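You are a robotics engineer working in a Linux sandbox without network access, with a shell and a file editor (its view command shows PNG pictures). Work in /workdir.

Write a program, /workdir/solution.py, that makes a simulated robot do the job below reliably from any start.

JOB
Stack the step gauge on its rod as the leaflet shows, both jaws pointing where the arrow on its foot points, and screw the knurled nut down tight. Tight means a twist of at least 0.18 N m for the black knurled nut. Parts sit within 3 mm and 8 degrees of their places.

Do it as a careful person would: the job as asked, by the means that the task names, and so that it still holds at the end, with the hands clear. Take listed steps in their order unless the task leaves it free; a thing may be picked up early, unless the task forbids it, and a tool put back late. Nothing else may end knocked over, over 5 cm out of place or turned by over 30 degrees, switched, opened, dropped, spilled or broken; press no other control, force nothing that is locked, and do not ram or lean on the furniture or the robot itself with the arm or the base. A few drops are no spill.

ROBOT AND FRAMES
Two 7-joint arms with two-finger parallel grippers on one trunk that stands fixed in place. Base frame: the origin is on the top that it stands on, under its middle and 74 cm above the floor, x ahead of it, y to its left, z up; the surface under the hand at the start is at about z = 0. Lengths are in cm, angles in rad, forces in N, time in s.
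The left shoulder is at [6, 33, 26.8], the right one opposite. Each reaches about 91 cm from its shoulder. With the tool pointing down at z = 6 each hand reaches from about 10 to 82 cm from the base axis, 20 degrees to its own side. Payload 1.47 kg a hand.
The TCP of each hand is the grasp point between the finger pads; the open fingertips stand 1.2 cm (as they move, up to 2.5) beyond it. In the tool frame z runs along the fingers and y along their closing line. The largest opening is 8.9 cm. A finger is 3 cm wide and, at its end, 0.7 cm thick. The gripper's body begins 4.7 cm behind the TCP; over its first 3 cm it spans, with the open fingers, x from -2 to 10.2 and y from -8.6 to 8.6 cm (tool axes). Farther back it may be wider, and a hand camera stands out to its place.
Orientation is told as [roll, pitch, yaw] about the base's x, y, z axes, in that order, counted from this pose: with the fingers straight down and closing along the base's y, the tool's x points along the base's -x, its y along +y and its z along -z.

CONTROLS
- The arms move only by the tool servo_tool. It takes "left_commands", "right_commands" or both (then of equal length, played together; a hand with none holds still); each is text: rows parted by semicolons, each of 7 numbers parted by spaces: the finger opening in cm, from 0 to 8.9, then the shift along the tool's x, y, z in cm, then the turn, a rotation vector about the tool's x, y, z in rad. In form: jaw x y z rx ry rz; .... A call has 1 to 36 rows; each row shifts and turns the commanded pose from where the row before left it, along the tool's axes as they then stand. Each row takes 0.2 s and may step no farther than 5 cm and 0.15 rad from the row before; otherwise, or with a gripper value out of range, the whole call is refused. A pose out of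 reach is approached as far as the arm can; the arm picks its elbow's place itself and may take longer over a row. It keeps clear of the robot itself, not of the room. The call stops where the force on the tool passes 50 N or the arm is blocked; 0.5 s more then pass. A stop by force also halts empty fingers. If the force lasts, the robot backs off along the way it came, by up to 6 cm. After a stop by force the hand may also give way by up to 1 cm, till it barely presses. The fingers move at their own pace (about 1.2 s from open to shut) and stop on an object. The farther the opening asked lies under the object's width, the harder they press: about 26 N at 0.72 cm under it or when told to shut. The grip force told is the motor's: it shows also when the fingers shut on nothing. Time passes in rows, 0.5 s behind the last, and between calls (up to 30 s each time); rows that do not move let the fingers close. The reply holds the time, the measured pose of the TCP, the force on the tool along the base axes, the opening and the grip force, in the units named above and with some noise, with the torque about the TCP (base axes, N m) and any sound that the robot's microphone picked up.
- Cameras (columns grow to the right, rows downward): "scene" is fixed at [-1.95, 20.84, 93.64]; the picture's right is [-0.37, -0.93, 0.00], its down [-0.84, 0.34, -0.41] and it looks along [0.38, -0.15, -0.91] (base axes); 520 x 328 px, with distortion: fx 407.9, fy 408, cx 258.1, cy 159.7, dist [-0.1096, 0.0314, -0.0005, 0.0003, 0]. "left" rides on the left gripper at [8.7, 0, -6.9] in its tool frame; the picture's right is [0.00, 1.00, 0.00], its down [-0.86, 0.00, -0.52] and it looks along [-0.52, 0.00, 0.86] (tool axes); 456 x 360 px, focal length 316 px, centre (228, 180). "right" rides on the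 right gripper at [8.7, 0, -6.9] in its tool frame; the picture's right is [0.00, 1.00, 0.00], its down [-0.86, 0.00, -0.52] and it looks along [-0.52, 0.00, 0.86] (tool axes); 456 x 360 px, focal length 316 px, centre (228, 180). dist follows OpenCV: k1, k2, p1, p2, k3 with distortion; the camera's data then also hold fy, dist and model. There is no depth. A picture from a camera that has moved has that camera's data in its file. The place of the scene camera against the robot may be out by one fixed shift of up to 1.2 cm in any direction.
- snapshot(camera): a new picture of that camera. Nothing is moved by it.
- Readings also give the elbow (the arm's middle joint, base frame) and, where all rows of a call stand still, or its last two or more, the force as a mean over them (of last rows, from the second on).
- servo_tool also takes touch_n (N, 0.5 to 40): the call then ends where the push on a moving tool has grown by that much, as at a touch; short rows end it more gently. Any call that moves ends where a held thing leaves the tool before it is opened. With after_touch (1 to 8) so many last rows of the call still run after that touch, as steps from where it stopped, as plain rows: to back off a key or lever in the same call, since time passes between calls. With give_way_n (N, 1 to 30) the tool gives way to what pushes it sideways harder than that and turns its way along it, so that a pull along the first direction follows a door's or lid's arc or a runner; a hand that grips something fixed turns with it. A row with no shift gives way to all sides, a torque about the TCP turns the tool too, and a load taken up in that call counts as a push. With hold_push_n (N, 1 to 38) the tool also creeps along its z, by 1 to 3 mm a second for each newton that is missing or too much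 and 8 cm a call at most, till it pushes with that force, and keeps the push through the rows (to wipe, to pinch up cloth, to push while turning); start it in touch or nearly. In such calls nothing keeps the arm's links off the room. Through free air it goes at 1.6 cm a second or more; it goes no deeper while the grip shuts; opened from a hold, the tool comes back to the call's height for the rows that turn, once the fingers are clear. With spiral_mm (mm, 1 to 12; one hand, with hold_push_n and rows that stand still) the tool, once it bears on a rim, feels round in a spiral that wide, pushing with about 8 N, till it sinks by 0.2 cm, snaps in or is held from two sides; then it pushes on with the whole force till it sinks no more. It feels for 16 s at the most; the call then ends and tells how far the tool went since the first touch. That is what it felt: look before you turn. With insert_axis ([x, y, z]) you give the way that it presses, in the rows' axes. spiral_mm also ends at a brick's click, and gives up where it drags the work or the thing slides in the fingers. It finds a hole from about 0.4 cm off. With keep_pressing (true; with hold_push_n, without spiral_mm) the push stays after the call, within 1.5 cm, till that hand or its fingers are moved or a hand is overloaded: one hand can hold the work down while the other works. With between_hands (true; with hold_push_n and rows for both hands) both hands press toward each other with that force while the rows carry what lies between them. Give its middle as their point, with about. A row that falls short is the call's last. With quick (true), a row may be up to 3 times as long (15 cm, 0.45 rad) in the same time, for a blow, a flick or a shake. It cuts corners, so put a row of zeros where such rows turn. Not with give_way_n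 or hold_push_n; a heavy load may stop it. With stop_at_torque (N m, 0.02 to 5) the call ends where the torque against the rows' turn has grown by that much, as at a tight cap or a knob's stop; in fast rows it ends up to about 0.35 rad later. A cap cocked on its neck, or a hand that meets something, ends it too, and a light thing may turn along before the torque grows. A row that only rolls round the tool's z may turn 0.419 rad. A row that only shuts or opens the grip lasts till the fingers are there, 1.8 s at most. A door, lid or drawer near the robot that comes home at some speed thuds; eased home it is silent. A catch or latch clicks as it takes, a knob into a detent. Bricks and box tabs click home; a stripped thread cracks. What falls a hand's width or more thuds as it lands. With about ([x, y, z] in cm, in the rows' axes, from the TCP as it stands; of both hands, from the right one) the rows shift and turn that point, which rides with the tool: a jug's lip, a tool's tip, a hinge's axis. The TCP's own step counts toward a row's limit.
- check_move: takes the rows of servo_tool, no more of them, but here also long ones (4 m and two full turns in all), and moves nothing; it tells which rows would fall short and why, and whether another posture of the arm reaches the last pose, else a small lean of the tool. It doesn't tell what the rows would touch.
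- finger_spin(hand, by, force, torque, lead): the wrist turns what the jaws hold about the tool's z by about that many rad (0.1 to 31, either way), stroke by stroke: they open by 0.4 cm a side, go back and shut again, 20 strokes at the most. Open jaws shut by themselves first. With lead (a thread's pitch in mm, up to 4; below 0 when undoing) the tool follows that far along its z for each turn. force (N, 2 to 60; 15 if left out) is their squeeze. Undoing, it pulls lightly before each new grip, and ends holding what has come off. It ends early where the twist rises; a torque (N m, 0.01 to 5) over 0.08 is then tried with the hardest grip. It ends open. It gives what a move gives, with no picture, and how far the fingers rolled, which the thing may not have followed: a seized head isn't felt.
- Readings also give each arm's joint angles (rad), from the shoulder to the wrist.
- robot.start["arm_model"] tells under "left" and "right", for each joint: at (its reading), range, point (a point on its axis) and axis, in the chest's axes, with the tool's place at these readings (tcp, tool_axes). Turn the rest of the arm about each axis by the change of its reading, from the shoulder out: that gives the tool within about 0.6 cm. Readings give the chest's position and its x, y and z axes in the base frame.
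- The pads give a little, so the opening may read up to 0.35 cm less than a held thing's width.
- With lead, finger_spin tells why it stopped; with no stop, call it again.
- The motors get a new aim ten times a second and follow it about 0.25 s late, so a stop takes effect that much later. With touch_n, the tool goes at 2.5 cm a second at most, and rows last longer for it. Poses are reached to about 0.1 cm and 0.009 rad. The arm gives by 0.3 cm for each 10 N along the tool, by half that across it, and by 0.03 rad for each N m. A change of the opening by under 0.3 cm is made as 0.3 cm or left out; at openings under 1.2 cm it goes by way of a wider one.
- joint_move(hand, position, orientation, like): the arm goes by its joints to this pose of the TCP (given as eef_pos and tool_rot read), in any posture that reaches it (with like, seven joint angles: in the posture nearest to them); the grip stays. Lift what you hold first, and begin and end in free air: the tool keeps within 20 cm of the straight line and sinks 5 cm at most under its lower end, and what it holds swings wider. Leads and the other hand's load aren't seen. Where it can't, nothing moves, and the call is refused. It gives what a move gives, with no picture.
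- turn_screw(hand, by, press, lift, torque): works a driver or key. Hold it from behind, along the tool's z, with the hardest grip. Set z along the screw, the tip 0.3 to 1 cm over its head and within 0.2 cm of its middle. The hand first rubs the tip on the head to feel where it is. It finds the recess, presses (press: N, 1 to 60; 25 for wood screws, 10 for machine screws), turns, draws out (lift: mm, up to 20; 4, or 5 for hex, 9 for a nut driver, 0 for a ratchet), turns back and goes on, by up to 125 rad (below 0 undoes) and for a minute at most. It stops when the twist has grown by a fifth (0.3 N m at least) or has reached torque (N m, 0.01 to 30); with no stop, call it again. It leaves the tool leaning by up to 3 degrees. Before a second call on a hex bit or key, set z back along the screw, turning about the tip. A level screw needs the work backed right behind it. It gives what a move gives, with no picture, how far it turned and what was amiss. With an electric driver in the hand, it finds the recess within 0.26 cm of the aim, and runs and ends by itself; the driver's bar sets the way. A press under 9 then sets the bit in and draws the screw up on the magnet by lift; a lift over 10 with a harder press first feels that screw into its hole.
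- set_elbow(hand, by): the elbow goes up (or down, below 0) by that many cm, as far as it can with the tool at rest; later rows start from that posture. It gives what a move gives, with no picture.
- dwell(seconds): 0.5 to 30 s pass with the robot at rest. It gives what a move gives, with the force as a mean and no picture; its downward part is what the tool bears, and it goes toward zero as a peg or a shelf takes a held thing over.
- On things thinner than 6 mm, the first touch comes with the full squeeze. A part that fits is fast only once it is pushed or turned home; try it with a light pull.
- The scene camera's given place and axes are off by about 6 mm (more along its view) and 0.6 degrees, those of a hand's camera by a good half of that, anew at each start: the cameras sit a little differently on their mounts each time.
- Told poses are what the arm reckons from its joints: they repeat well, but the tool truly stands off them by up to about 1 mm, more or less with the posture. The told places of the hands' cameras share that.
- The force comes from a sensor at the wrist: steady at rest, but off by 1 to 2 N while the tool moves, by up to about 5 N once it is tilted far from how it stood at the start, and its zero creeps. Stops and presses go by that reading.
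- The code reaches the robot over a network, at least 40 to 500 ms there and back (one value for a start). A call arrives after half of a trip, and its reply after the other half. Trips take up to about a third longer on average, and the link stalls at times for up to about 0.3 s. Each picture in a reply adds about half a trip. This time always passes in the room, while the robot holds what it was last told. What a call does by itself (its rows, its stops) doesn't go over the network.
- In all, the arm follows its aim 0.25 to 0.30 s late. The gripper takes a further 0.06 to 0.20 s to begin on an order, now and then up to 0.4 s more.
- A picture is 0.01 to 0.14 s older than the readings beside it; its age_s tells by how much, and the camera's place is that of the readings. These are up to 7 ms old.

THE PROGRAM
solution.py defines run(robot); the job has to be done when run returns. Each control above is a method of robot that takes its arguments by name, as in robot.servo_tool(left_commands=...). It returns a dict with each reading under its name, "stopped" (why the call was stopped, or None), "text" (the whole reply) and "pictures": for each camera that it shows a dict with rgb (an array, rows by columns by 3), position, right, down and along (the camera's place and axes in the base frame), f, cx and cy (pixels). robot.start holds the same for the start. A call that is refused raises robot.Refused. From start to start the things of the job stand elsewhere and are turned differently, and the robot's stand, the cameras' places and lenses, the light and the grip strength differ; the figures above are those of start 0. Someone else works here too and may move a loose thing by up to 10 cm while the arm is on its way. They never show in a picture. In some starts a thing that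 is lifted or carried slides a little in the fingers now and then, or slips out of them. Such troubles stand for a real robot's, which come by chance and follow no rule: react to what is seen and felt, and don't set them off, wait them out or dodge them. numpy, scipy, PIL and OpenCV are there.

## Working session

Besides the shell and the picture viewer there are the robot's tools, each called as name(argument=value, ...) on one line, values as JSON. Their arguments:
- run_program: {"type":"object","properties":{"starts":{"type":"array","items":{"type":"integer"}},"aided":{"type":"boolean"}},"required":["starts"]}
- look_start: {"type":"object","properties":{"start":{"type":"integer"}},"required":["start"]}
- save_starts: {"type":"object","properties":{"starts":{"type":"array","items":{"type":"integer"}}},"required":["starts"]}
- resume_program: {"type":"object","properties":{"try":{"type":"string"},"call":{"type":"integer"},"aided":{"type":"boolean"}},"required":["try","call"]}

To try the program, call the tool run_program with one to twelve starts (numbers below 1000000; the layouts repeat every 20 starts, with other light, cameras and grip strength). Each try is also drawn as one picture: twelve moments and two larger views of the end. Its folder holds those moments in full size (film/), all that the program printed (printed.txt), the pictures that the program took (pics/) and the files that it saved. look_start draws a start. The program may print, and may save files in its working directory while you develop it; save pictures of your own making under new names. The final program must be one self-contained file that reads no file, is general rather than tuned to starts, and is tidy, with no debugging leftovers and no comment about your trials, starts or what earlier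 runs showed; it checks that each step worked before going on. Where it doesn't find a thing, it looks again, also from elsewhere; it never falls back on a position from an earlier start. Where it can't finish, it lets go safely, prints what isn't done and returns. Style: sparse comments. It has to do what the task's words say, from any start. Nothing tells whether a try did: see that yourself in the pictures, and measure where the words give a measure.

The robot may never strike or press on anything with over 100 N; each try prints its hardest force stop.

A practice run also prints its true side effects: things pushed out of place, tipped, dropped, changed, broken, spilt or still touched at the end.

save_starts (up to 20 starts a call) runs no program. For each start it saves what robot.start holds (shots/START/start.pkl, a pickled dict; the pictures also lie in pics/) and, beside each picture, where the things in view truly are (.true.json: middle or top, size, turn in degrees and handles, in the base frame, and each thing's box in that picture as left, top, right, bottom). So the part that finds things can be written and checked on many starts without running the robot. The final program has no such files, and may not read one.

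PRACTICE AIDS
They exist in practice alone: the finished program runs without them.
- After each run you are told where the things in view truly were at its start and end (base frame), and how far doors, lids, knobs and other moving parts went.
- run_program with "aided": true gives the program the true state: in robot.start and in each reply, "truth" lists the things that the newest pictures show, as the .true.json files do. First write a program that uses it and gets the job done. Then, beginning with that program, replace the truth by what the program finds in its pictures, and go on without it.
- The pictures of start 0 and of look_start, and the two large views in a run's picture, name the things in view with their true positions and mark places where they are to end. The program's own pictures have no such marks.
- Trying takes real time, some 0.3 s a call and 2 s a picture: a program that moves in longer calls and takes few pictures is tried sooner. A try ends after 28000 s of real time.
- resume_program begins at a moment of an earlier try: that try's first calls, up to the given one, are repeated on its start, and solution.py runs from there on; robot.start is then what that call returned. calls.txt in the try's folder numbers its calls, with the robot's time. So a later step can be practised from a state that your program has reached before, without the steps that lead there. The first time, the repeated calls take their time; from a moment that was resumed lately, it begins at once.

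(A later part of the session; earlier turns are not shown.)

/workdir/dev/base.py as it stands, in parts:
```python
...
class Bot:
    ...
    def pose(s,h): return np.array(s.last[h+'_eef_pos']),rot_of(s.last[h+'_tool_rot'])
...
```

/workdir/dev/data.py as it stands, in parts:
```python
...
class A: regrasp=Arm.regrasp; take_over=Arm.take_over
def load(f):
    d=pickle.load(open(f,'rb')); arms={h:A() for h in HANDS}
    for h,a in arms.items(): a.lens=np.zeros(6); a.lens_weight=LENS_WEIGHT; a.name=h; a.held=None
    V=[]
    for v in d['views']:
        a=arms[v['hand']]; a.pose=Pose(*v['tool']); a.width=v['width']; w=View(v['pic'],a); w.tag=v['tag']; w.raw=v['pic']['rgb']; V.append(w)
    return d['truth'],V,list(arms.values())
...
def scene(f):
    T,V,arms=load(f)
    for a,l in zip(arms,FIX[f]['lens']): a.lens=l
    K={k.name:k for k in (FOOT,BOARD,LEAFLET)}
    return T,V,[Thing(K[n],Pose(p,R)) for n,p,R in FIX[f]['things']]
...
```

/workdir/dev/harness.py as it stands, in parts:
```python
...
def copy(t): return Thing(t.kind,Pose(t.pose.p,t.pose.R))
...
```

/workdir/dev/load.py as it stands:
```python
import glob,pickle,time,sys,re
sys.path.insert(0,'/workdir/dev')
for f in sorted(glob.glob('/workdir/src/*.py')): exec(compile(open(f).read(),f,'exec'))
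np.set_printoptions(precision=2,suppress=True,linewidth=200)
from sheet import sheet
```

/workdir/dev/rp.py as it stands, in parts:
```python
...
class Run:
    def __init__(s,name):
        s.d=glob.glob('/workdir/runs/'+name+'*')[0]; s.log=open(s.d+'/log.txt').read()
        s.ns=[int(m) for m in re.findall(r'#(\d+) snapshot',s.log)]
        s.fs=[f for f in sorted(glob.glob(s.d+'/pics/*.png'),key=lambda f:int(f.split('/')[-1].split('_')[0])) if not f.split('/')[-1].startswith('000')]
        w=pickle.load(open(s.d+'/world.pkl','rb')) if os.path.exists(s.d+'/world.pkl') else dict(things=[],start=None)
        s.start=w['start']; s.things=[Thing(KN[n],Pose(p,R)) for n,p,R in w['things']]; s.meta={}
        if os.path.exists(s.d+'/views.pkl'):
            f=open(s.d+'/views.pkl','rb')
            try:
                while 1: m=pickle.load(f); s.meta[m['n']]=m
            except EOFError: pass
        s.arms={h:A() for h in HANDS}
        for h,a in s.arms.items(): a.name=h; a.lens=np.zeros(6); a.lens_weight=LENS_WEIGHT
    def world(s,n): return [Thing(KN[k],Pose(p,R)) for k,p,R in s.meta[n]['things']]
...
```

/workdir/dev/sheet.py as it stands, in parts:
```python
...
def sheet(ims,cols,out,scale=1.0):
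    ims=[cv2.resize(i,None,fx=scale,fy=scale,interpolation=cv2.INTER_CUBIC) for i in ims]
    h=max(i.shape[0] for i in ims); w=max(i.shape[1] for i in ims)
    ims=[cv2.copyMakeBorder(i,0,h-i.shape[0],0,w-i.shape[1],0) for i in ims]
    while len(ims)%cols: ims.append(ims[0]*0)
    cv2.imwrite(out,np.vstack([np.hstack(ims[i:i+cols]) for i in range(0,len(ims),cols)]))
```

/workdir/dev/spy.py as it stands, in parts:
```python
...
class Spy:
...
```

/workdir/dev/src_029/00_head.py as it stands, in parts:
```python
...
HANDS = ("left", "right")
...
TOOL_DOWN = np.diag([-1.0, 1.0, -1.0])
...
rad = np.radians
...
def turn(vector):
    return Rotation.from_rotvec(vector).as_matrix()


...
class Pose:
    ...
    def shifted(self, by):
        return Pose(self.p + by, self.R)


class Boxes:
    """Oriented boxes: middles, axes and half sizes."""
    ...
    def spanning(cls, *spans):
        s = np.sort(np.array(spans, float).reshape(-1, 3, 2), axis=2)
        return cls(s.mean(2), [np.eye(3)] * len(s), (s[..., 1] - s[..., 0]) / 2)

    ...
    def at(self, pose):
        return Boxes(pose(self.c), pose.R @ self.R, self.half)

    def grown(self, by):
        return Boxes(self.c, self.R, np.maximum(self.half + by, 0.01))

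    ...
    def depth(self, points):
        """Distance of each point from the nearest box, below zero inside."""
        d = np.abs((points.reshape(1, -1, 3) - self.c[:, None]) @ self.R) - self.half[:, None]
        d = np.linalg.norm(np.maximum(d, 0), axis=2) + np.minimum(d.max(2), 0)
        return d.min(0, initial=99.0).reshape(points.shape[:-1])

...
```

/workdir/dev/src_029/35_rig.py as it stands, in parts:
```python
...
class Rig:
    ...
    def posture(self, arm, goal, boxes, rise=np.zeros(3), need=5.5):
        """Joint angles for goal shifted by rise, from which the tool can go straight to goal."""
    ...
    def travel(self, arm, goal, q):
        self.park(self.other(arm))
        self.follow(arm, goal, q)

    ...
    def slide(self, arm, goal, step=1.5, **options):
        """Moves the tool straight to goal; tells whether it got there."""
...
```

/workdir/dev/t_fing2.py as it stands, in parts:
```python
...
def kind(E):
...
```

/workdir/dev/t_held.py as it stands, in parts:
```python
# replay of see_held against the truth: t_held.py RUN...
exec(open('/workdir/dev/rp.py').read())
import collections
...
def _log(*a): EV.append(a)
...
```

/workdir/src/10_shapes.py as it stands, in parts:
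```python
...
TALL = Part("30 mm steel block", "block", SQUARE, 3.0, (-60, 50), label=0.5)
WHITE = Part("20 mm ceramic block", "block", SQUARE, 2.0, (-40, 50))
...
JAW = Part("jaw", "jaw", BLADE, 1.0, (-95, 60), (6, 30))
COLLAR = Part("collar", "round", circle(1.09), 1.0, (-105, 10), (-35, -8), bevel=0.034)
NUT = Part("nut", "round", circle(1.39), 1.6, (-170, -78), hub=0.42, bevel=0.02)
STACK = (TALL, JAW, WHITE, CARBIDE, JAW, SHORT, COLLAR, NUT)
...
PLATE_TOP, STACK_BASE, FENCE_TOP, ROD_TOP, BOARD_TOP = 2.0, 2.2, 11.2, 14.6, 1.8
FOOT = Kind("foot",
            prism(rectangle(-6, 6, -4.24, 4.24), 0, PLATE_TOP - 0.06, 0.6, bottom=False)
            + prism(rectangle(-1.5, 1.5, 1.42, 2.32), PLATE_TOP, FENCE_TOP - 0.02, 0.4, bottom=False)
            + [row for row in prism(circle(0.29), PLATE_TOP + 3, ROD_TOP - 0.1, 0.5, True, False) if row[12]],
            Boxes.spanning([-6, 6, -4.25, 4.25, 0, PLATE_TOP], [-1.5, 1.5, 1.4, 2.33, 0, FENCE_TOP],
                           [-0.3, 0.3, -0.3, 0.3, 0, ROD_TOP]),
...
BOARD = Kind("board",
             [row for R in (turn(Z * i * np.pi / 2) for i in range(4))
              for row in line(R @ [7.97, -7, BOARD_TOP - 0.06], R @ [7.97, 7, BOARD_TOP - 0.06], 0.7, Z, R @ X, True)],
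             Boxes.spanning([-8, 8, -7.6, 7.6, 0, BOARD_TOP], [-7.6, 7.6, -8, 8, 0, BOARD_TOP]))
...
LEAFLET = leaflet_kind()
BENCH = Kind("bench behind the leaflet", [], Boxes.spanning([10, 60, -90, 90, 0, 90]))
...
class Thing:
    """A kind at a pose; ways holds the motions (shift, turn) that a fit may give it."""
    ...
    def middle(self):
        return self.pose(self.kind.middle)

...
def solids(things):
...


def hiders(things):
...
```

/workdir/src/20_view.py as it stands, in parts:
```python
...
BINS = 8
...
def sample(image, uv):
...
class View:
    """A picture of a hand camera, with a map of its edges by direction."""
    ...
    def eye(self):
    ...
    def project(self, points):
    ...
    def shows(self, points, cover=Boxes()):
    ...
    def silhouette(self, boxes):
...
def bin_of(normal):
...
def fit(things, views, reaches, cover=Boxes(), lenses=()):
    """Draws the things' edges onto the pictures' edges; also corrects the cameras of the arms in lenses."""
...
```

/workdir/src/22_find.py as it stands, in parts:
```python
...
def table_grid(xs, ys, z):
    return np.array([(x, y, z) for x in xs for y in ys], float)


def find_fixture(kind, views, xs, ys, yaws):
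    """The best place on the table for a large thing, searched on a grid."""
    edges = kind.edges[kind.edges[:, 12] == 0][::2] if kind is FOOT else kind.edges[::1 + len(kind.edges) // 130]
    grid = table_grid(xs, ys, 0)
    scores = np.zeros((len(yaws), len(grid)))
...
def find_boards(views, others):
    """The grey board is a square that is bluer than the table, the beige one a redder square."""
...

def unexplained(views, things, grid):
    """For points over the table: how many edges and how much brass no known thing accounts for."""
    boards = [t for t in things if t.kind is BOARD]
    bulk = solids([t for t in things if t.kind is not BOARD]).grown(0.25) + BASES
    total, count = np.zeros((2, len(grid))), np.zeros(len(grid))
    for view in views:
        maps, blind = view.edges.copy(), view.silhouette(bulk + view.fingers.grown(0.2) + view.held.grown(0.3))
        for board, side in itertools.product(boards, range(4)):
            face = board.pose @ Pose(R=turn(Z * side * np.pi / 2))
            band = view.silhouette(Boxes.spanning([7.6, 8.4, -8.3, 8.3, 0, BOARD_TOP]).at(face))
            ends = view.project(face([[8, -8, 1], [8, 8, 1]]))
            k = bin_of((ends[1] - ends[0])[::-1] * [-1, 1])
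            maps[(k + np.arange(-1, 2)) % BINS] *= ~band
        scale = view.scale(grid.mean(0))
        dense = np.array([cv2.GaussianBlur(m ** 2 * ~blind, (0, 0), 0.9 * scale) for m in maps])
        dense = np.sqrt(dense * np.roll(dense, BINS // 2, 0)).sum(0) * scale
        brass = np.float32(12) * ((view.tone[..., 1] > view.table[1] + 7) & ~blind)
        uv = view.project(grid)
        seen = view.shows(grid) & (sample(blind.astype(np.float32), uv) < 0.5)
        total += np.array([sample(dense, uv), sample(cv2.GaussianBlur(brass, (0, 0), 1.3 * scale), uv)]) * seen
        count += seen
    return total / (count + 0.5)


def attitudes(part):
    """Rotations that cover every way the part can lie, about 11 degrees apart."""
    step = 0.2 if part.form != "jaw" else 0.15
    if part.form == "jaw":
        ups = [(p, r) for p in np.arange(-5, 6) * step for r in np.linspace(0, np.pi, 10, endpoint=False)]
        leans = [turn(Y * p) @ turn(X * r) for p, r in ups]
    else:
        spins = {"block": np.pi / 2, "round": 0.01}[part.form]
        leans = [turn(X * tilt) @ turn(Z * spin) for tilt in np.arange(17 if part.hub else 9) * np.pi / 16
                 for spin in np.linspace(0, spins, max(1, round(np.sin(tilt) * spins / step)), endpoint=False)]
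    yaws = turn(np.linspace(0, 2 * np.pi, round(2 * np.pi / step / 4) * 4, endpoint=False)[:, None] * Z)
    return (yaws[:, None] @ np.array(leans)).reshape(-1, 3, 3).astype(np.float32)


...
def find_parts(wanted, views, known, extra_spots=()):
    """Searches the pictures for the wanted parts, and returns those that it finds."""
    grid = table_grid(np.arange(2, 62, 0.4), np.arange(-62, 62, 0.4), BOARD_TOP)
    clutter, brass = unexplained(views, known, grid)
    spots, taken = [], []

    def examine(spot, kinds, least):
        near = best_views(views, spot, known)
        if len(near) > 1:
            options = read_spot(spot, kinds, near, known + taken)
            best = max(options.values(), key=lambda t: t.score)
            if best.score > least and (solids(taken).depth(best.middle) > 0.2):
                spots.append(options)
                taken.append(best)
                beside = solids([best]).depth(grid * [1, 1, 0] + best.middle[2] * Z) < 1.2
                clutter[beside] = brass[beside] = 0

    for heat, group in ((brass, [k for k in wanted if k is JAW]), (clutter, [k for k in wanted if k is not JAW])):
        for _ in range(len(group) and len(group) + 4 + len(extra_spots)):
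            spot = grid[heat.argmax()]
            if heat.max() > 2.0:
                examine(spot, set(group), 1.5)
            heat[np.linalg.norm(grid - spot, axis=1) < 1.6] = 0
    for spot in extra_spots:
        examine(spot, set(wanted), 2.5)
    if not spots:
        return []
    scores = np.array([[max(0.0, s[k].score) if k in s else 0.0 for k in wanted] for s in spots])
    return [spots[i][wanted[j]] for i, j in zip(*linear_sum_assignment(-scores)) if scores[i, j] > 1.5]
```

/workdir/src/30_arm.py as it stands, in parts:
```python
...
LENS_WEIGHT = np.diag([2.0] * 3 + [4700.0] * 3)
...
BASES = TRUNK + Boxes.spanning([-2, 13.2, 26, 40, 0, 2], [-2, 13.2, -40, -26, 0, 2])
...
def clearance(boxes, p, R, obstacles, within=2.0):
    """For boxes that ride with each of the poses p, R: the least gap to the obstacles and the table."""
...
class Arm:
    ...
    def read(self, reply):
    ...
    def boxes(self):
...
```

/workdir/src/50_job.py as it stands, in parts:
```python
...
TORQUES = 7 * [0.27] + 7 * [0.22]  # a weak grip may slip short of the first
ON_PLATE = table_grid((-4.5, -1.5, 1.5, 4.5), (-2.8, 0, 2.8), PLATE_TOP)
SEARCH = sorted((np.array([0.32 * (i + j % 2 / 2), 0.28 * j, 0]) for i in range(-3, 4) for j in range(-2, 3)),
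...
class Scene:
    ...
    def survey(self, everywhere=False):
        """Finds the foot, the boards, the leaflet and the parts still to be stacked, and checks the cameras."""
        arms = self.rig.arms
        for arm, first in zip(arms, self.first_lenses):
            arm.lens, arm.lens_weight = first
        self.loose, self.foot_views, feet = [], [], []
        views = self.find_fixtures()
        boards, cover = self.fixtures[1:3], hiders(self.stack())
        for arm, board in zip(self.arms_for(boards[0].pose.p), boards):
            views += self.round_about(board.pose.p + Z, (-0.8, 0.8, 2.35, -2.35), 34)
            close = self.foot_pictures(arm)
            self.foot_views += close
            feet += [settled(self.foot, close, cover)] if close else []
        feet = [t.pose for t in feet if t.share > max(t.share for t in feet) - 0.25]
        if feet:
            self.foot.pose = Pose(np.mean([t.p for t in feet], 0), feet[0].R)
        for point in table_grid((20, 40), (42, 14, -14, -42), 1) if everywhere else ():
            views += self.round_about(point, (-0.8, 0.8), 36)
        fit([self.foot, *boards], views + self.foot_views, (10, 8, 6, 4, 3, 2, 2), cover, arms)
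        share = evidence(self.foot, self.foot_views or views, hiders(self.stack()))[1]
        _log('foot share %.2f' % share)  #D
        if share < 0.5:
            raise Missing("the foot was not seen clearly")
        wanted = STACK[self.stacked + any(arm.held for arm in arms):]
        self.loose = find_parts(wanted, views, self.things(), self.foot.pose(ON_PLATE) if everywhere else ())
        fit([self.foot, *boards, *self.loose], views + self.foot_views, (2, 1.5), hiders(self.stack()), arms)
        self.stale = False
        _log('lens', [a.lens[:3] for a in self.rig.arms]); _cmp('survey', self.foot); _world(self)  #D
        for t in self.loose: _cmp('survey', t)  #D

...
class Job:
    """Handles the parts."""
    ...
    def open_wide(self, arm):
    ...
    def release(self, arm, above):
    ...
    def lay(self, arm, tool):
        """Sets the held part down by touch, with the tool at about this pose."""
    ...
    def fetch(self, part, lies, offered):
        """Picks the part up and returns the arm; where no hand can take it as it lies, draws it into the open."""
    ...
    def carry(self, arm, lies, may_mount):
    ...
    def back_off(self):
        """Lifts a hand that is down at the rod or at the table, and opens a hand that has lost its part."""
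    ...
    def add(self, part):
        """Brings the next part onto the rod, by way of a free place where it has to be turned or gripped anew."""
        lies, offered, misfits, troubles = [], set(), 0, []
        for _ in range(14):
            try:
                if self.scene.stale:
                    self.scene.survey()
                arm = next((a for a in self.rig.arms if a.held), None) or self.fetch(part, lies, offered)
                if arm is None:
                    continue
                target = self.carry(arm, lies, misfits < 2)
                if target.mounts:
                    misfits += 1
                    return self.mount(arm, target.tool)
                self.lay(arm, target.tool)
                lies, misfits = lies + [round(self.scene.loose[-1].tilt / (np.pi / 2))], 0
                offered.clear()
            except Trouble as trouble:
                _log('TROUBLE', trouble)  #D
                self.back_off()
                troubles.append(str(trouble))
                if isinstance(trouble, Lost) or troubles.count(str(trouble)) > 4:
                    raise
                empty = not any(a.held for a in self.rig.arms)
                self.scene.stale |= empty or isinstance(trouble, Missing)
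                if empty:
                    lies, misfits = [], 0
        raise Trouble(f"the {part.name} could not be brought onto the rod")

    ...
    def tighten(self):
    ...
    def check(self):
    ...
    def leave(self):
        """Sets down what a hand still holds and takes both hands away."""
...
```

```bash
cd /workdir && export OMP_NUM_THREADS=1 OPENBLAS_NUM_THREADS=1 && cat > dev/t_408.py <<'E'
exec(open('/workdir/dev/data.py').read())
import json
d='/workdir/runs/031_start408/pics/'
arms={h:A() for h in HANDS}
for h,a in arms.items(): a.lens=np.zeros(6); a.lens_weight=LENS_WEIGHT; a.name=h; a.held=None; a.width=8.87
def V(lo,hi):
    out=[]
    for f in sorted(glob.glob(d+'*.json')):
        n=int(f.split('/')[-1][:3])
        if lo<=n<=hi:
            j=json.load(open(f)); j['rgb']=cv2.imread(f[:-4]+'png')[...,::-1].copy(); v=View(j,arms['left' if 'left' in f else 'right']); v.n=n; v.raw=j['rgb']; out.append(v)
    return out
for lo,hi in ((423,499),(589,664)):
    views=V(lo,hi); o=views[:2]
    foot=find_fixture(FOOT, o, np.arange(12, 48), np.arange(-26, 27), rad(np.arange(0, 360, 6)))
    leaflet = find_fixture(LEAFLET, o, np.arange(32, 58), np.arange(-28, 29), rad(np.arange(-110, -69, 2)))
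    boards=find_boards(o,[foot,leaflet])
    st=[Thing(STACK[i],foot.pose@Pose([0,0,STACK_BASE+sum(p.height for p in STACK[:i])+STACK[i].height/2])) for i in range(4)]
    fit([foot,*boards],views,(10,8,6,4,3,2,2),hiders(st),list(arms.values()))
    st=[Thing(STACK[i],foot.pose@Pose([0,0,STACK_BASE+sum(p.height for p in STACK[:i])+STACK[i].height/2])) for i in range(4)]
    known=[foot,*boards,leaflet,Thing(BENCH, Pose(leaflet.pose(9.65 * Y)))]+st
    views=[v for v in views if v.eye.p[2]>29]
    t0=time.time()
    for p in find_parts(STACK[4:],views,known,foot.pose(ON_PLATE)): print(p.kind.name,p.middle,'%.1f %.2f'%(p.score,p.share))
    print(time.time()-t0)
xs,ys=np.arange(-6, 70, 0.4), np.arange(-84, 70, 0.4)
grid=table_grid(xs,ys,BOARD_TOP)
H=unexplained(views,known,grid)
rgb=0;cnt=0;red=0
for v in views:
    s=v.shows(grid,solids(known[:1]+known[3:4])); uv=v.project(grid); rgb=rgb+sample(v.raw.astype(np.float32),uv)*s[:,None]; red=red+(sample(v.tone,uv)[:,1]-v.table[1])*s; cnt=cnt+s
sh=(len(xs),len(ys))
g=lambda m:cv2.applyColorMap(np.clip(m.reshape(sh),0,255).astype(np.uint8),cv2.COLORMAP_JET)
ims=[(rgb/np.maximum(cnt,1)[:,None]).reshape(*sh,3)[...,::-1].astype(np.uint8),g(red/np.maximum(cnt,1)*10+128),g(H[0]*25),g(H[1]*20)]
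sheet([i[::-1,::-1].copy() for i in ims],2,'v/a.png',1.9)
E
python3 dev/t_408.py
```

```text
jaw [  6.19 -56.58   1.98] 1.7 0.39
collar [ 29.3 -14.1   2.3] 8.1 0.86
nut [ 19.05 -25.3    1.33] 7.1 0.79
15 mm steel block [39.38 23.55  1.2 ] 5.1 0.59
34.367501735687256
collar [ 29.3  -14.09   2.3 ] 8.1 0.86
nut [ 19.04 -25.28   1.34] 6.8 0.77
15 mm steel block [39.38 23.57  1.2 ] 5.0 0.59
33.67737007141113
```

View /workdir/v/a.png

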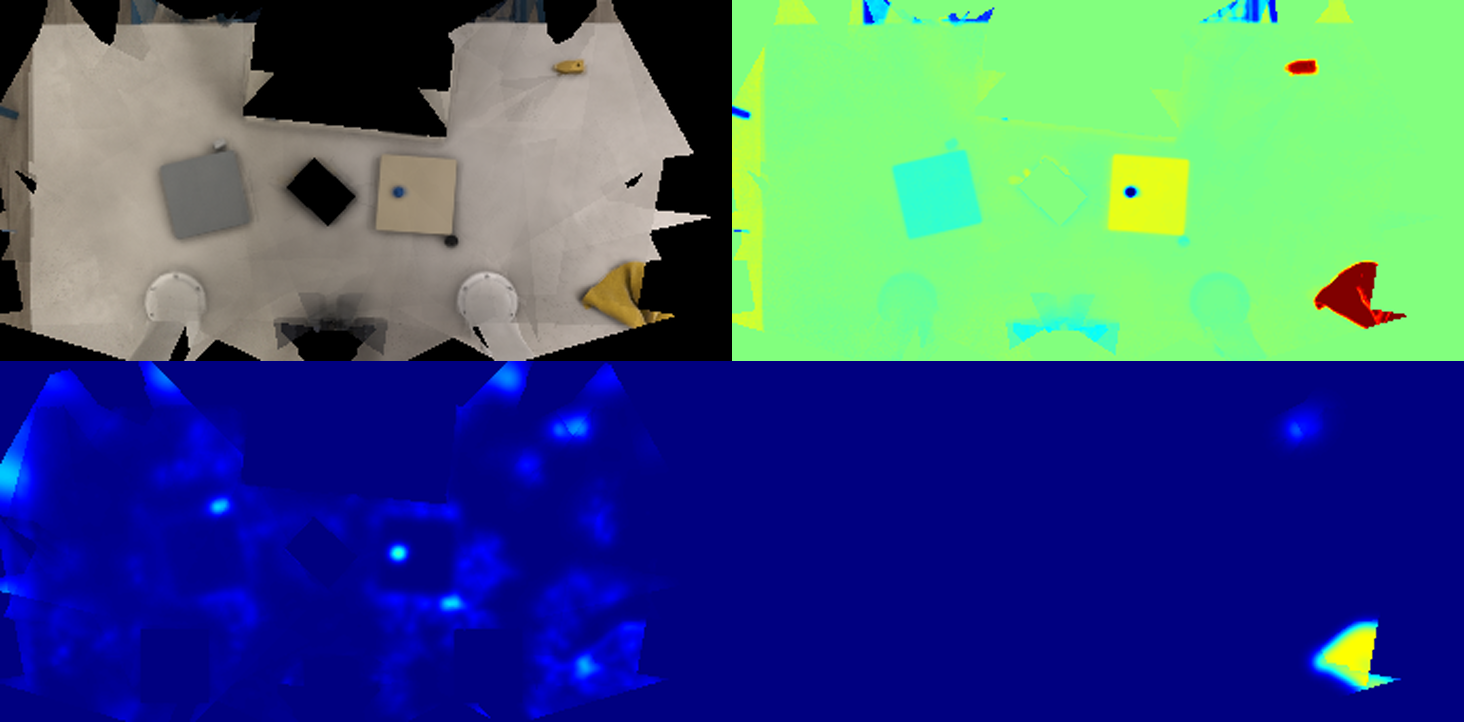

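```bash
cd /workdir && export OMP_NUM_THREADS=1 OPENBLAS_NUM_THREADS=1 && cp -r src dev/src_031 && python3 - <<'E'
p='src/22_find.py'; s=open(p).read()
old=s[s.index('def unexplained('):s.index('def attitudes(')]
new='''def unexplained(views, things):
    """For the points of TABLE: how many edges and how much brass no known thing accounts for."""
    boards, grid = [t for t in things if t.kind is BOARD], TABLE.reshape(-1, 3)
    bulk = solids([t for t in things if t.kind is not BOARD]).grown(0.25) + BASES
    total, count = np.zeros((2, len(grid))), np.zeros(len(grid))
    for view in views:
        maps, blind = view.edges.copy(), view.silhouette(bulk + view.fingers.grown(0.2) + view.held.grown(0.3))
        for board, side in itertools.product(boards, range(4)):
            face = board.pose @ Pose(R=turn(Z * side * np.pi / 2))
            band = view.silhouette(Boxes.spanning([7.6, 8.4, -8.3, 8.3, 0, BOARD_TOP]).at(face))
            ends = view.project(face([[8, -8, 1], [8, 8, 1]]))
            k = bin_of((ends[1] - ends[0])[::-1] * [-1, 1])
            maps[(k + np.arange(-1, 2)) % BINS] *= ~band
        scale = view.f * view.eye.R[2, 2] / (BOARD_TOP - view.eye.p[2])
        dense = np.array([cv2.GaussianBlur(m ** 2 * ~blind, (0, 0), 0.9 * scale) for m in maps])
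        dense = np.sqrt(dense * np.roll(dense, BINS // 2, 0)).sum(0) * scale
        uv = view.project(grid)
        seen = ((uv > 3) & (uv < view.size - 4)).all(1) & (sample(blind.astype(np.float32), uv) < 0.5)
        total += np.array([sample(dense, uv), sample(view.tone, uv)[:, 1] > view.table[1] + 7]) * seen
        count += seen
    clutter, brass = (total / (count + 0.5)).reshape(2, *TABLE.shape[:2])
    patches = ndimage.label(brass > 0.5)[0]
    broad = (np.bincount(patches.ravel())[patches] * CELL ** 2 > 50) & (patches > 0)  # yellow, but no jaw
    usable = ~ndimage.binary_dilation(broad, iterations=5)
    return (clutter * usable).ravel(), 12 * ndimage.gaussian_filter(brass * usable, 1.3 / CELL).ravel()


'''
s=s.replace(old,new)
s=s.replace('''    return np.array([(x, y, z) for x in xs for y in ys], float)

''','''    return np.array([(x, y, z) for x in xs for y in ys], float)


CELL = 0.4
TABLE = CELL * np.moveaxis(np.mgrid[-5:165, -190:190, :1][..., 0], 0, -1) + BOARD_TOP * Z

''')
s=s.replace('''    grid = table_grid(np.arange(2, 62, 0.4), np.arange(-62, 62, 0.4), BOARD_TOP)
    clutter, brass = unexplained(views, known, grid)
''','''    grid, (clutter, brass) = TABLE.reshape(-1, 3), unexplained(views, known)
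''')
open(p,'w').write(s)
p='dev/t_408.py'; s=open(p).read()
s=s.replace('''xs,ys=np.arange(-6, 70, 0.4), np.arange(-84, 70, 0.4)
grid=table_grid(xs,ys,BOARD_TOP)
H=unexplained(views,known,grid)''','''grid=TABLE.reshape(-1,3); H=unexplained(views,known)''').replace("sh=(len(xs),len(ys))","sh=TABLE.shape[:2]").replace("H[0]*25","H[0]*50")
open(p,'w').write(s)
E
python3 dev/t_408.py
```

```text
jaw [ 56.5  -50.53   0.5 ] 11.1 0.87
collar [ 29.3 -14.1   2.3] 8.1 0.86
nut [ 19.05 -25.3    1.33] 7.1 0.79
15 mm steel block [39.38 23.55  1.2 ] 5.1 0.59
28.93543529510498
jaw [ 56.56 -50.54   0.5 ] 11.1 0.86
collar [ 29.3  -14.09   2.3 ] 8.1 0.86
nut [ 19.04 -25.28   1.34] 6.8 0.77
15 mm steel block [39.38 23.57  1.2 ] 5.0 0.59
28.67881679534912
```

View /workdir/v/a.png

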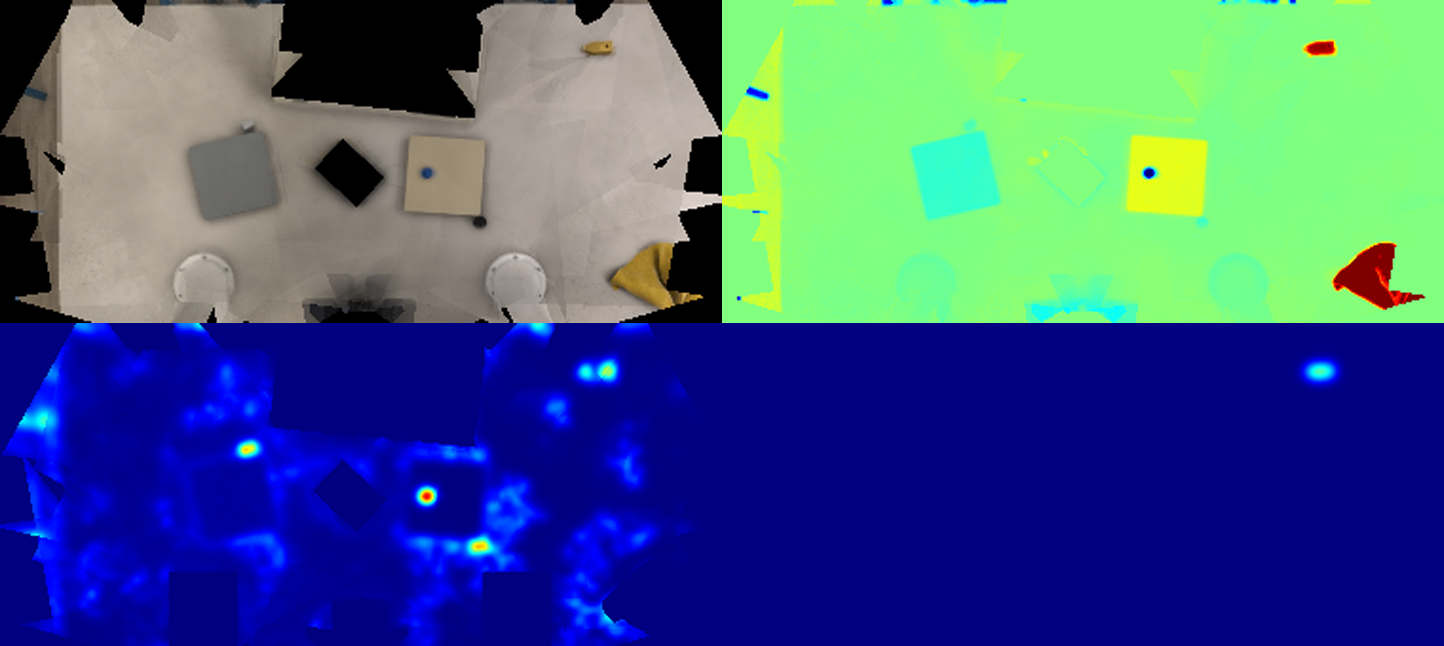

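```bash
cd /workdir && export OMP_NUM_THREADS=1 OPENBLAS_NUM_THREADS=1 && nproc && cat > dev/t_heat.py <<'E'
exec(open('/workdir/dev/rp.py').read())
s=open('/workdir/dev/src_031/22_find.py').read(); exec(s[s.index('def unexplained('):s.index('def attitudes(')].replace('def unexplained','def unexplained0'))
names=[d.split('/')[-2] for d in sorted(glob.glob('/workdir/runs/0*/views.pkl')) if d.split('/')[-2][:3] in('018','022','029','030')]
grid=TABLE.reshape(-1,3); g0=table_grid(np.arange(2, 62, 0.4), np.arange(-62, 62, 0.4), BOARD_TOP)
def stats(H,g,parts):
    out=[]
    for heat,grp in ((H[1].copy(),[p for p in parts if p.kind is JAW]),(H[0].copy(),[p for p in parts if p.kind is not JAW])):
        if grp and grp[0].kind is not JAW:
            for p in parts:
                if p.kind is JAW: heat[solids([p]).depth(g*[1,1,0]+p.middle[2]*Z)<1.2]=0
        left=list(grp); waste=0; low=9
        while left and heat.max()>0.8:
            sp=g[heat.argmax()]; hit=[p for p in left if np.abs(p.middle-sp)[:2].max()<1.7]
            if hit: p=min(hit,key=lambda p:np.linalg.norm(p.middle-sp)); left.remove(p); low=heat.max(); heat[solids([p]).depth(g*[1,1,0]+p.middle[2]*Z)<1.2]=0
            else: waste+=1
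            heat[np.linalg.norm(g-sp,axis=1)<1.6]=0
        out.append('%.1f w%d%s'%(low,waste,' MISS' if left else ''))
    return out
for name in names[int(sys.argv[1])::2]:
    r=Run(name); ns=[]; 
    for l in r.log.splitlines():
        m=re.match(r'  #(\d+) snapshot',l)
        if m: ns.append(int(m[1]))
        if l.startswith('lens'): break
    nxt=min(n for n in r.meta if n>ns[-1]); W=r.world(nxt)
    V=[r.view(n) for n in ns]
    for n in (nxt,): 
        for h in HANDS:
            later=[k for k in r.ns if k>=nxt and h in r.fs[r.ns.index(k)].split('/')[-1]]
            r.arms[h].lens=r.meta[later[0]]['lens']
    V=[v for v in V if v.eye.p[2]>29.5]
    H=unexplained(V,W[:5]); b=W[2].pose([[3,3,1.8],[-3,3,1.8],[3,-3,1.8],[-3,-3,1.8],[0,0,1.8]])
    tint=[np.median(sample(v.tone,v.project(b))[:,1]-v.table[1]) for v in V if v.shows(b).all()]
    print(name,len(V),len(W[5:]),'old',stats(unexplained0(V,W[:5],g0),g0,W[5:]),'new',stats(H,grid,W[5:]),'board %.1f'%max(tint),flush=True)
E
(python3 dev/t_heat.py 0 > /tmp/h0 2>&1 & python3 dev/t_heat.py 1 > /tmp/h1 2>&1; wait); sort /tmp/h0 /tmp/h1
```

```text
1
018_start213 10 8 old ['5.3 w0', '3.5 w0'] new ['5.7 w0', '3.6 w0'] board 2.6
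018_start216 10 8 old ['6.3 w0', '3.7 w0'] new ['6.8 w0', '3.7 w0'] board 2.8
018_start219 10 8 old ['5.6 w0', '3.1 w0'] new ['5.8 w0', '3.1 w0'] board 2.7
018_start220 10 8 old ['4.5 w0', '3.2 w0'] new ['4.6 w0', '3.2 w0'] board 2.7
018_start221 10 8 old ['6.2 w0', '3.3 w0'] new ['6.3 w0', '3.2 w0'] board 2.6
018_start222 10 8 old ['5.4 w0', '2.9 w0'] new ['5.6 w0', '2.8 w0'] board 2.6
018_start223 10 8 old ['4.2 w0', '3.2 w0'] new ['4.2 w0', '3.2 w0'] board 2.5
018_start224 11 8 old ['5.8 w0', '2.8 w0'] new ['6.4 w0', '2.8 w0'] board 2.7
018_start230 10 8 old ['6.0 w0', '2.8 w0'] new ['6.4 w0', '2.8 w0'] board 2.7
018_start231 10 8 old ['5.9 w0', '3.1 w0'] new ['6.2 w0', '3.2 w0'] board 2.7
018_start234 12 8 old ['6.9 w0', '2.9 w0'] new ['6.6 w0', '3.0 w0'] board 2.6
018_start237 10 8 old ['4.8 w0', '3.4 w0'] new ['5.0 w0', '3.5 w0'] board 2.6
022_start241 10 8 old ['6.2 w0', '3.3 w0'] new ['6.4 w0', '3.3 w0'] board 2.7
022_start242 10 8 old ['4.7 w0', '2.9 w0'] new ['5.0 w0', '2.9 w0'] board 2.5
022_start243 10 8 old ['4.1 w0', '3.1 w0'] new ['4.0 w0', '3.1 w0'] board 2.5
022_start245 10 8 old ['5.1 w0', '3.1 w0'] new ['5.3 w0', '3.2 w0'] board 2.6
022_start246 10 8 old ['5.8 w0', '2.9 w0'] new ['6.1 w0', '3.0 w0'] board 2.8
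022_start247 10 8 old ['4.4 w0', '2.8 w0'] new ['4.0 w0', '2.9 w0'] board 2.6
022_start248 10 8 old ['6.1 w0', '3.1 w0'] new ['6.3 w0', '3.1 w0'] board 2.7
022_start249 10 8 old ['5.0 w0', '3.2 w0'] new ['5.1 w0', '3.2 w0'] board 2.9
022_start252 10 8 old ['5.4 w0', '2.3 w0'] new ['5.7 w0', '2.4 w0'] board 2.6
022_start255 10 8 old ['4.9 w0', '3.4 w0'] new ['5.2 w0', '3.4 w0'] board 2.6
022_start259 10 8 old ['5.2 w0', '3.1 w0'] new ['5.4 w0', '3.2 w0'] board 2.5
029_start240 10 8 old ['4.3 w0', '3.3 w0'] new ['4.4 w0', '3.3 w0'] board 2.6
029_start300 10 8 old ['4.4 w0', '3.3 w0'] new ['4.5 w0', '3.3 w0'] board 2.6
029_start301 10 8 old ['6.3 w0', '3.2 w0'] new ['6.5 w0', '3.2 w0'] board 2.7
029_start302 10 8 old ['5.6 w0', '2.9 w0'] new ['6.0 w0', '2.8 w0'] board 2.5
029_start303 20 8 old ['4.4 w0', '3.3 w0'] new ['4.4 w0', '3.3 w0'] board 2.5
029_start304 11 8 old ['6.0 w0', '2.9 w0'] new ['6.8 w0', '2.9 w0'] board 2.6
029_start305 10 8 old ['5.0 w0', '3.0 w0'] new ['5.2 w0', '3.0 w0'] board 2.5
029_start306 10 8 old ['5.8 w0', '3.0 w0'] new ['6.0 w0', '3.0 w0'] board 2.6
029_start307 10 8 old ['4.7 w0', '2.9 w0'] new ['4.4 w0', '2.9 w0'] board 2.5
029_start308 10 8 old ['6.0 w0', '2.9 w0'] new ['5.9 w0', '3.0 w0'] board 2.4
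029_start309 10 8 old ['4.9 w1', '3.2 w0'] new ['4.9 w0', '3.2 w0'] board 2.7
029_start310 10 8 old ['6.0 w0', '2.6 w0'] new ['6.4 w0', '2.6 w0'] board 2.6
030_start311 10 8 old ['5.7 w0', '3.2 w0'] new ['6.2 w0', '3.3 w0'] board 2.7
030_start312 10 8 old ['4.8 w0', '2.3 w0'] new ['5.1 w0', '2.5 w0'] board 2.5
030_start313 10 8 old ['5.2 w0', '3.3 w0'] new ['5.5 w0', '3.3 w0'] board 2.5
030_start314 11 8 old ['6.5 w0', '2.8 w0'] new ['6.6 w0', '2.8 w0'] board 2.7
030_start315 10 8 old ['5.8 w0', '3.4 w0'] new ['6.0 w0', '3.4 w0'] board 2.7
030_start316 10 8 old ['6.6 w0', '3.5 w0'] new ['7.0 w0', '3.5 w0'] board 2.5
030_start317 10 8 old ['5.0 w0', '3.2 w0'] new ['5.3 w0', '3.3 w0'] board 2.5
030_start318 10 8 old ['5.7 w0', '3.3 w0'] new ['6.0 w0', '3.3 w0'] board 2.6
030_start319 10 8 old ['5.1 w0', '3.2 w0'] new ['5.5 w0', '3.2 w0'] board 2.7
030_start322 10 8 old ['5.5 w0', '3.0 w0'] new ['5.8 w0', '2.9 w0'] board 2.7
030_start327 11 8 old ['5.0 w0', '3.0 w0'] new ['4.8 w0', '3.0 w0'] board 2.5
030_start328 10 8 old ['6.0 w0', '3.2 w0'] new ['5.9 w0', '3.2 w0'] board 2.7
```

```bash
cd /workdir && export OMP_NUM_THREADS=1 OPENBLAS_NUM_THREADS=1 && python3 - <<'E'
p='src/50_job.py'; s=open(p).read()
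s=s.replace('''        for point in table_grid((20, 40), (42, 14, -14, -42), 1) if everywhere else ():
''','''        for point in SWEEP[solids(self.fixtures[3:]).depth(SWEEP) > 0] if everywhere else ():
''')
s=s.replace('''ON_PLATE = table_grid(''','''SWEEP = table_grid((48, 24, 0, -22, -42, -62), (17, 35, 53), 1)[:, [1, 0, 2]]
ON_PLATE = table_grid(''')
s=s.replace('''                if self.scene.stale:
                    self.scene.survey()
                arm = next(''','''                if self.scene.stale:
                    self.scene.survey(everywhere=len(troubles) > len(set(troubles)) + 1)
                arm = next(''')
open(p,'w').write(s)
E
cat > dev/exp6.py <<'E'
def run(robot):
    robot = Spy(robot); job = Job(robot); rig, scene = job.rig, job.scene
    rng = np.random.default_rng(int(abs(robot.start['left_eef_pos'][0]*100+robot.start['right_eef_pos'][1]*1000)))
    try:
        for arm in rig.arms: rig.slide(arm, Pose([34, arm.pose.p[1], 38], arm.pose.R), 3)
        scene.survey()
        far = {1: [(55, 48), (30, 52), (12, 50), (56, 36), (14, 12)], -1: [(57, -52), (38, -66), (22, -55), (57, -38), (14, -14)]}
        for k in far: rng.shuffle(far[k])
        for part in (TALL, JAW, WHITE, NUT, COLLAR):
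            try:
                arm = job.fetch(part, [], set())
                if arm is None: continue
                spot = np.array([*far[arm.side].pop(), 8.0])
                for yaw in rng.permutation(12) * np.pi / 6:
                    tool = Pose(spot, turn(Z * yaw) @ TOOL_DOWN)
                    if clearance(arm.boxes(), tool.p, tool.R, rig.obstacles())[0] < 1.5: continue
                    q = rig.posture(arm, tool, arm.boxes(), 4 * Z)
                    if q is not None:
                        rig.travel(arm, tool.shifted(4 * Z), q); rig.slide(arm, tool.shifted(-2 * Z), touch_n=4); job.release(arm, tool.shifted(6 * Z)); job.open_wide(arm)
                        _log('SCATTER', part.name, spot); break
                else:
                    job.lay(arm, job.carry(arm, [], False).tool)
            except Trouble as t:
                _log('TROUBLE scatter', t); job.back_off(); scene.survey()
        _log('SCATTERED'); scene.stale = True
        for part in STACK: job.add(part)
        job.tighten(); job.check()
    except (Trouble, robot.Refused) as trouble:
        print("Not done:", trouble)
    job.leave()
    _log('END', job.scene.stacked, _tm.process_time())
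E
python3 dev/build.py dev/exp6.py; cat dev/sm.py
```

```text
2054 lines
import sys,glob,re
for pat in sys.argv[1:]:
  for d in sorted(glob.glob('/workdir/runs/'+pat+'*')):
    try: L=open(d+'/log.txt').read().splitlines()
    except Exception: continue
    out=[]; n=0
    for l in L:
        m=re.match(r'  #(\d+)',l)
        if m: n=int(m[1])
        t=None
        if l.startswith('pick'):
            m=re.match(r'pick (\S+).* (left|right) lean (\S+)',l); t='| %s%s%d'%(m[1],m[2][0].upper(),float(m[3]))
        elif l.startswith('place'): t='M' if 'True' in l else 'L'+l.split()[3]
        elif l.startswith('TROUBLE'): t='!#%d[%s]'%(n,l[8:60].replace('the ',''))
        elif l.startswith('SLID'): t='SLID#%d'%n
        elif l.startswith('drag'): t='DRAG#%d'%n
        elif l.startswith('search') : t='s'
        elif l.startswith('seated'):
            v=[float(x) for x in re.findall(r'-?\d+\.\d*',l)]; t='(%.2f %.2f)'%(v[0],(v[1]**2+v[2]**2)**.5) if abs(v[0])>.15 or (v[1]**2+v[2]**2)**.5>.25 else 'ok'
        elif l.startswith('  REFUSED'): t='R'
        elif l.startswith('lens'): t='SURVEY'
        elif l.startswith(('END','NUT','NOTE')): t=l[:60]
        if t:
            if out and out[-1][0]==t: out[-1][1]+=1
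            else: out.append([t,1])
    s=' '.join(t+('x%d'%k if k>1 else '') for t,k in out).replace(' M s ok','.').replace(' M s ',' M ')
    print(d.split('/')[-1][4:].replace('start',''),s if len(s)<900 else s[:600]+' ... '+s[-250:])
```

run_program(starts=[420,421,422,423], aided=true)

```text
start 420: the program ran to its end; ended at 1624 s after 861 calls; force stops 0; side effects: none; picture: runs/032_start420/film.png
truly, at the start (base frame, cm): step gauge foot middle [34.2, 10.4, 7.3], turned -112.0 degrees; tall steel stacking block middle [42.8, 42.4, 1.2], turned -14.0 degrees; measuring jaw middle [42.2, -16.3, 0.5], turned 94.0 degrees; white ceramic stacking block middle [33.7, 36.4, 2.8], turned -25.0 degrees; grey carbide stacking block middle [43.6, 25.3, 2.3], turned 70.0 degrees; measuring jaw middle [26.8, -10.4, 2.3], turned -85.0 degrees; short steel stacking block middle [39.5, 32.5, 2.6], turned -138.0 degrees; blue thrust collar middle [31.5, -7.3, 2.3], turned 97.0 degrees; black knurled nut middle [33.0, -19.4, 2.6], turned -156.0 degrees; beige step gauge board middle [31.5, -12.5, 0.9], turned -85.0 degrees; grey step gauge board middle [37.2, 30.3, 0.9], turned -77.0 degrees; step gauge leaflet middle [59.0, 9.9, 13.3], turned -88.0 degrees
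truly, at the end (base frame, cm): step gauge foot middle [34.2, 10.4, 7.3], turned -112.0 degrees; tall steel stacking block middle [34.2, 10.3, 3.7], turned -112.0 degrees; measuring jaw middle [34.9, 12.2, 9.7], turned -112.0 degrees; white ceramic stacking block middle [34.1, 10.4, 7.2], turned -21.0 degrees; grey carbide stacking block middle [34.1, 10.4, 8.7], turned -112.0 degrees; measuring jaw middle [34.9, 12.2, 5.7], turned -111.0 degrees; short steel stacking block middle [34.1, 10.4, 10.9], turned -22.0 degrees; blue thrust collar middle [34.2, 10.3, 12.2], turned 147.0 degrees; black knurled nut middle [34.2, 10.4, 13.5], turned -84.0 degrees; yellow polishing cloth middle [10.1, -63.3, 1.9], its own corners [[4.5, -63.5, 0.1], [10.0, -71.5, 0.1], [15.1, -71.2, 0.5], [9.0, -49.4, 0.1]], 27% lying open

start 421: the program ran to its end; ended at 1722 s after 864 calls; force stops 0; side effects: none; picture: runs/032_start421/film.png
truly, at the start (base frame, cm): step gauge foot middle [26.7, 11.4, 7.3], turned 179.0 degrees; tall steel stacking block middle [28.4, 31.4, 3.3], turned -44.0 degrees; measuring jaw middle [35.1, -4.9, 2.3], turned 71.0 degrees; white ceramic stacking block middle [24.7, 37.9, 1.2], turned -162.0 degrees; grey carbide stacking block middle [31.9, 25.5, 2.3], turned 68.0 degrees; measuring jaw middle [26.6, -0.8, 2.3], turned -32.0 degrees; short steel stacking block middle [24.2, 24.1, 2.6], turned -170.0 degrees; blue thrust collar middle [22.2, -15.6, 1.2], turned -9.0 degrees; black knurled nut middle [17.1, -5.7, 1.4], turned -104.0 degrees; step gauge leaflet middle [51.6, 3.0, 13.3], turned -82.0 degrees; grey step gauge board middle [23.6, 27.4, 0.9], turned -80.0 degrees; beige step gauge board middle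 [26.6, -7.5, 0.9], turned -105.0 degrees; lot scanner power button middle [83.0, -11.5, 14.8], slid to -0.0 (shut 0.0, open 0.3)
truly, at the end (base frame, cm): step gauge foot middle [26.7, 11.4, 7.3], turned 179.0 degrees; tall steel stacking block middle [26.7, 11.4, 3.7], turned -1.0 degrees; measuring jaw middle [28.7, 11.4, 5.7], turned 179.0 degrees; white ceramic stacking block middle [26.7, 11.4, 7.2], turned 89.0 degrees; grey carbide stacking block middle [26.7, 11.5, 8.7], turned 179.0 degrees; measuring jaw middle [28.6, 11.3, 9.7], turned 179.0 degrees; short steel stacking block middle [26.7, 11.4, 10.9], turned 89.0 degrees; blue thrust collar middle [26.7, 11.4, 12.2], turned 159.0 degrees; black knurled nut middle [26.7, 11.4, 13.5], turned -157.0 degrees; yellow polishing cloth middle [5.0, -63.3, 1.9], its own corners [[-0.5, -63.5, 0.1], [5.0, -71.5, 0.1], [10.1, -71.2, 0.5], [3.9, -49.4, 0.1]], 27% lying open
truly, parts that move: lot scanner power button slides from 0 (shut) to 3 (open) mm: -0 at the start, -0 to -0 on the way, -0 at the end

start 422: the program ran to its end; ended at 1684 s after 847 calls; force stops 0; side effects: none; picture: runs/032_start422/film.png
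truly, at the start (base frame, cm): step gauge foot middle [34.0, 1.3, 7.3], turned 5.0 degrees; tall steel stacking block middle [40.6, 29.3, 3.3], turned 43.0 degrees; measuring jaw middle [37.6, -11.1, 2.3], turned -73.0 degrees; white ceramic stacking block middle [44.6, 16.6, 1.2], turned 59.0 degrees; grey carbide stacking block middle [24.8, 14.1, 1.3], turned 51.0 degrees; measuring jaw middle [28.0, -10.9, 2.3], turned 99.0 degrees; short steel stacking block middle [34.7, 28.6, 2.5], turned -73.0 degrees; blue thrust collar middle [35.4, -23.7, 2.3], turned -101.0 degrees; black knurled nut middle [22.7, -20.1, 1.4], turned 79.0 degrees; step gauge leaflet middle [58.0, -4.9, 13.3], turned -96.0 degrees; beige step gauge board middle [34.6, -15.5, 0.9], turned -107.0 degrees; grey step gauge board middle [33.6, 22.6, 0.9], turned -93.0 degrees
truly, at the end (base frame, cm): step gauge foot middle [34.0, 1.3, 7.3], turned 5.0 degrees; tall steel stacking block middle [33.9, 1.3, 3.7], turned 95.0 degrees; measuring jaw middle [32.0, 1.1, 5.7], turned 5.0 degrees; white ceramic stacking block middle [33.9, 1.3, 7.2], turned -84.0 degrees; grey carbide stacking block middle [34.0, 1.3, 8.7], turned -85.0 degrees; measuring jaw middle [32.0, 1.1, 9.7], turned 5.0 degrees; short steel stacking block middle [34.0, 1.3, 10.9], turned 95.0 degrees; blue thrust collar middle [34.0, 1.3, 12.2], turned 4.0 degrees; black knurled nut middle [34.0, 1.3, 13.5], turned -140.0 degrees; yellow polishing cloth middle [10.0, -68.3, 1.9], its own corners [[4.5, -68.5, 0.1], [10.0, -76.5, 0.1], [15.1, -76.2, 0.5], [8.9, -54.4, 0.1]], 27% lying open

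start 423: the program ran to its end; ended at 368 s after 181 calls; force stops 0; side effects: none; picture: runs/032_start423/film.png
truly, at the start (base frame, cm): step gauge foot middle [34.2, -0.9, 7.3], turned -171.0 degrees; tall steel stacking block middle [42.8, 16.1, 1.2], turned 98.0 degrees; measuring jaw middle [41.9, -30.1, 1.3], turned 36.0 degrees; white ceramic stacking block middle [23.4, 18.1, 2.8], turned -148.0 degrees; grey carbide stacking block middle [34.4, 32.8, 0.5], turned 97.0 degrees; measuring jaw middle [31.2, -15.1, 2.3], turned -64.0 degrees; short steel stacking block middle [32.2, 21.4, 2.6], turned 41.0 degrees; blue thrust collar middle [24.6, -18.6, 2.3], turned 102.0 degrees; black knurled nut middle [32.7, -21.8, 2.6], turned 175.0 degrees; beige step gauge board middle [32.5, -22.4, 0.9], turned -84.0 degrees; step gauge leaflet middle [55.1, -2.9, 13.3], turned -93.0 degrees; grey step gauge board middle [30.9, 21.9, 0.9], turned -83.0 degrees
truly, at the end (base frame, cm): step gauge foot middle [34.2, -0.9, 7.3], turned -171.0 degrees; tall steel stacking block middle [56.7, -38.5, 1.5], turned -30.0 degrees; measuring jaw middle [41.9, -30.1, 1.3], turned 36.0 degrees; white ceramic stacking block middle [54.7, 47.9, 1.0], turned 113.0 degrees; grey carbide stacking block middle [34.4, 32.8, 0.5], turned 97.0 degrees; measuring jaw middle [56.8, -52.0, 0.5], turned 0.0 degrees; short steel stacking block middle [32.2, 21.4, 2.6], turned 41.0 degrees; blue thrust collar middle [35.1, -43.1, 0.5], turned -156.0 degrees; black knurled nut middle [35.9, -62.3, 0.8], turned -33.0 degrees; yellow polishing cloth middle [10.1, -73.3, 1.9], its own corners [[4.5, -73.5, 0.1], [10.0, -81.5, 0.1], [15.1, -81.2, 0.5],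 [9.0, -59.4, 0.1]], 27% lying open
Not done: the collar has slipped out
```

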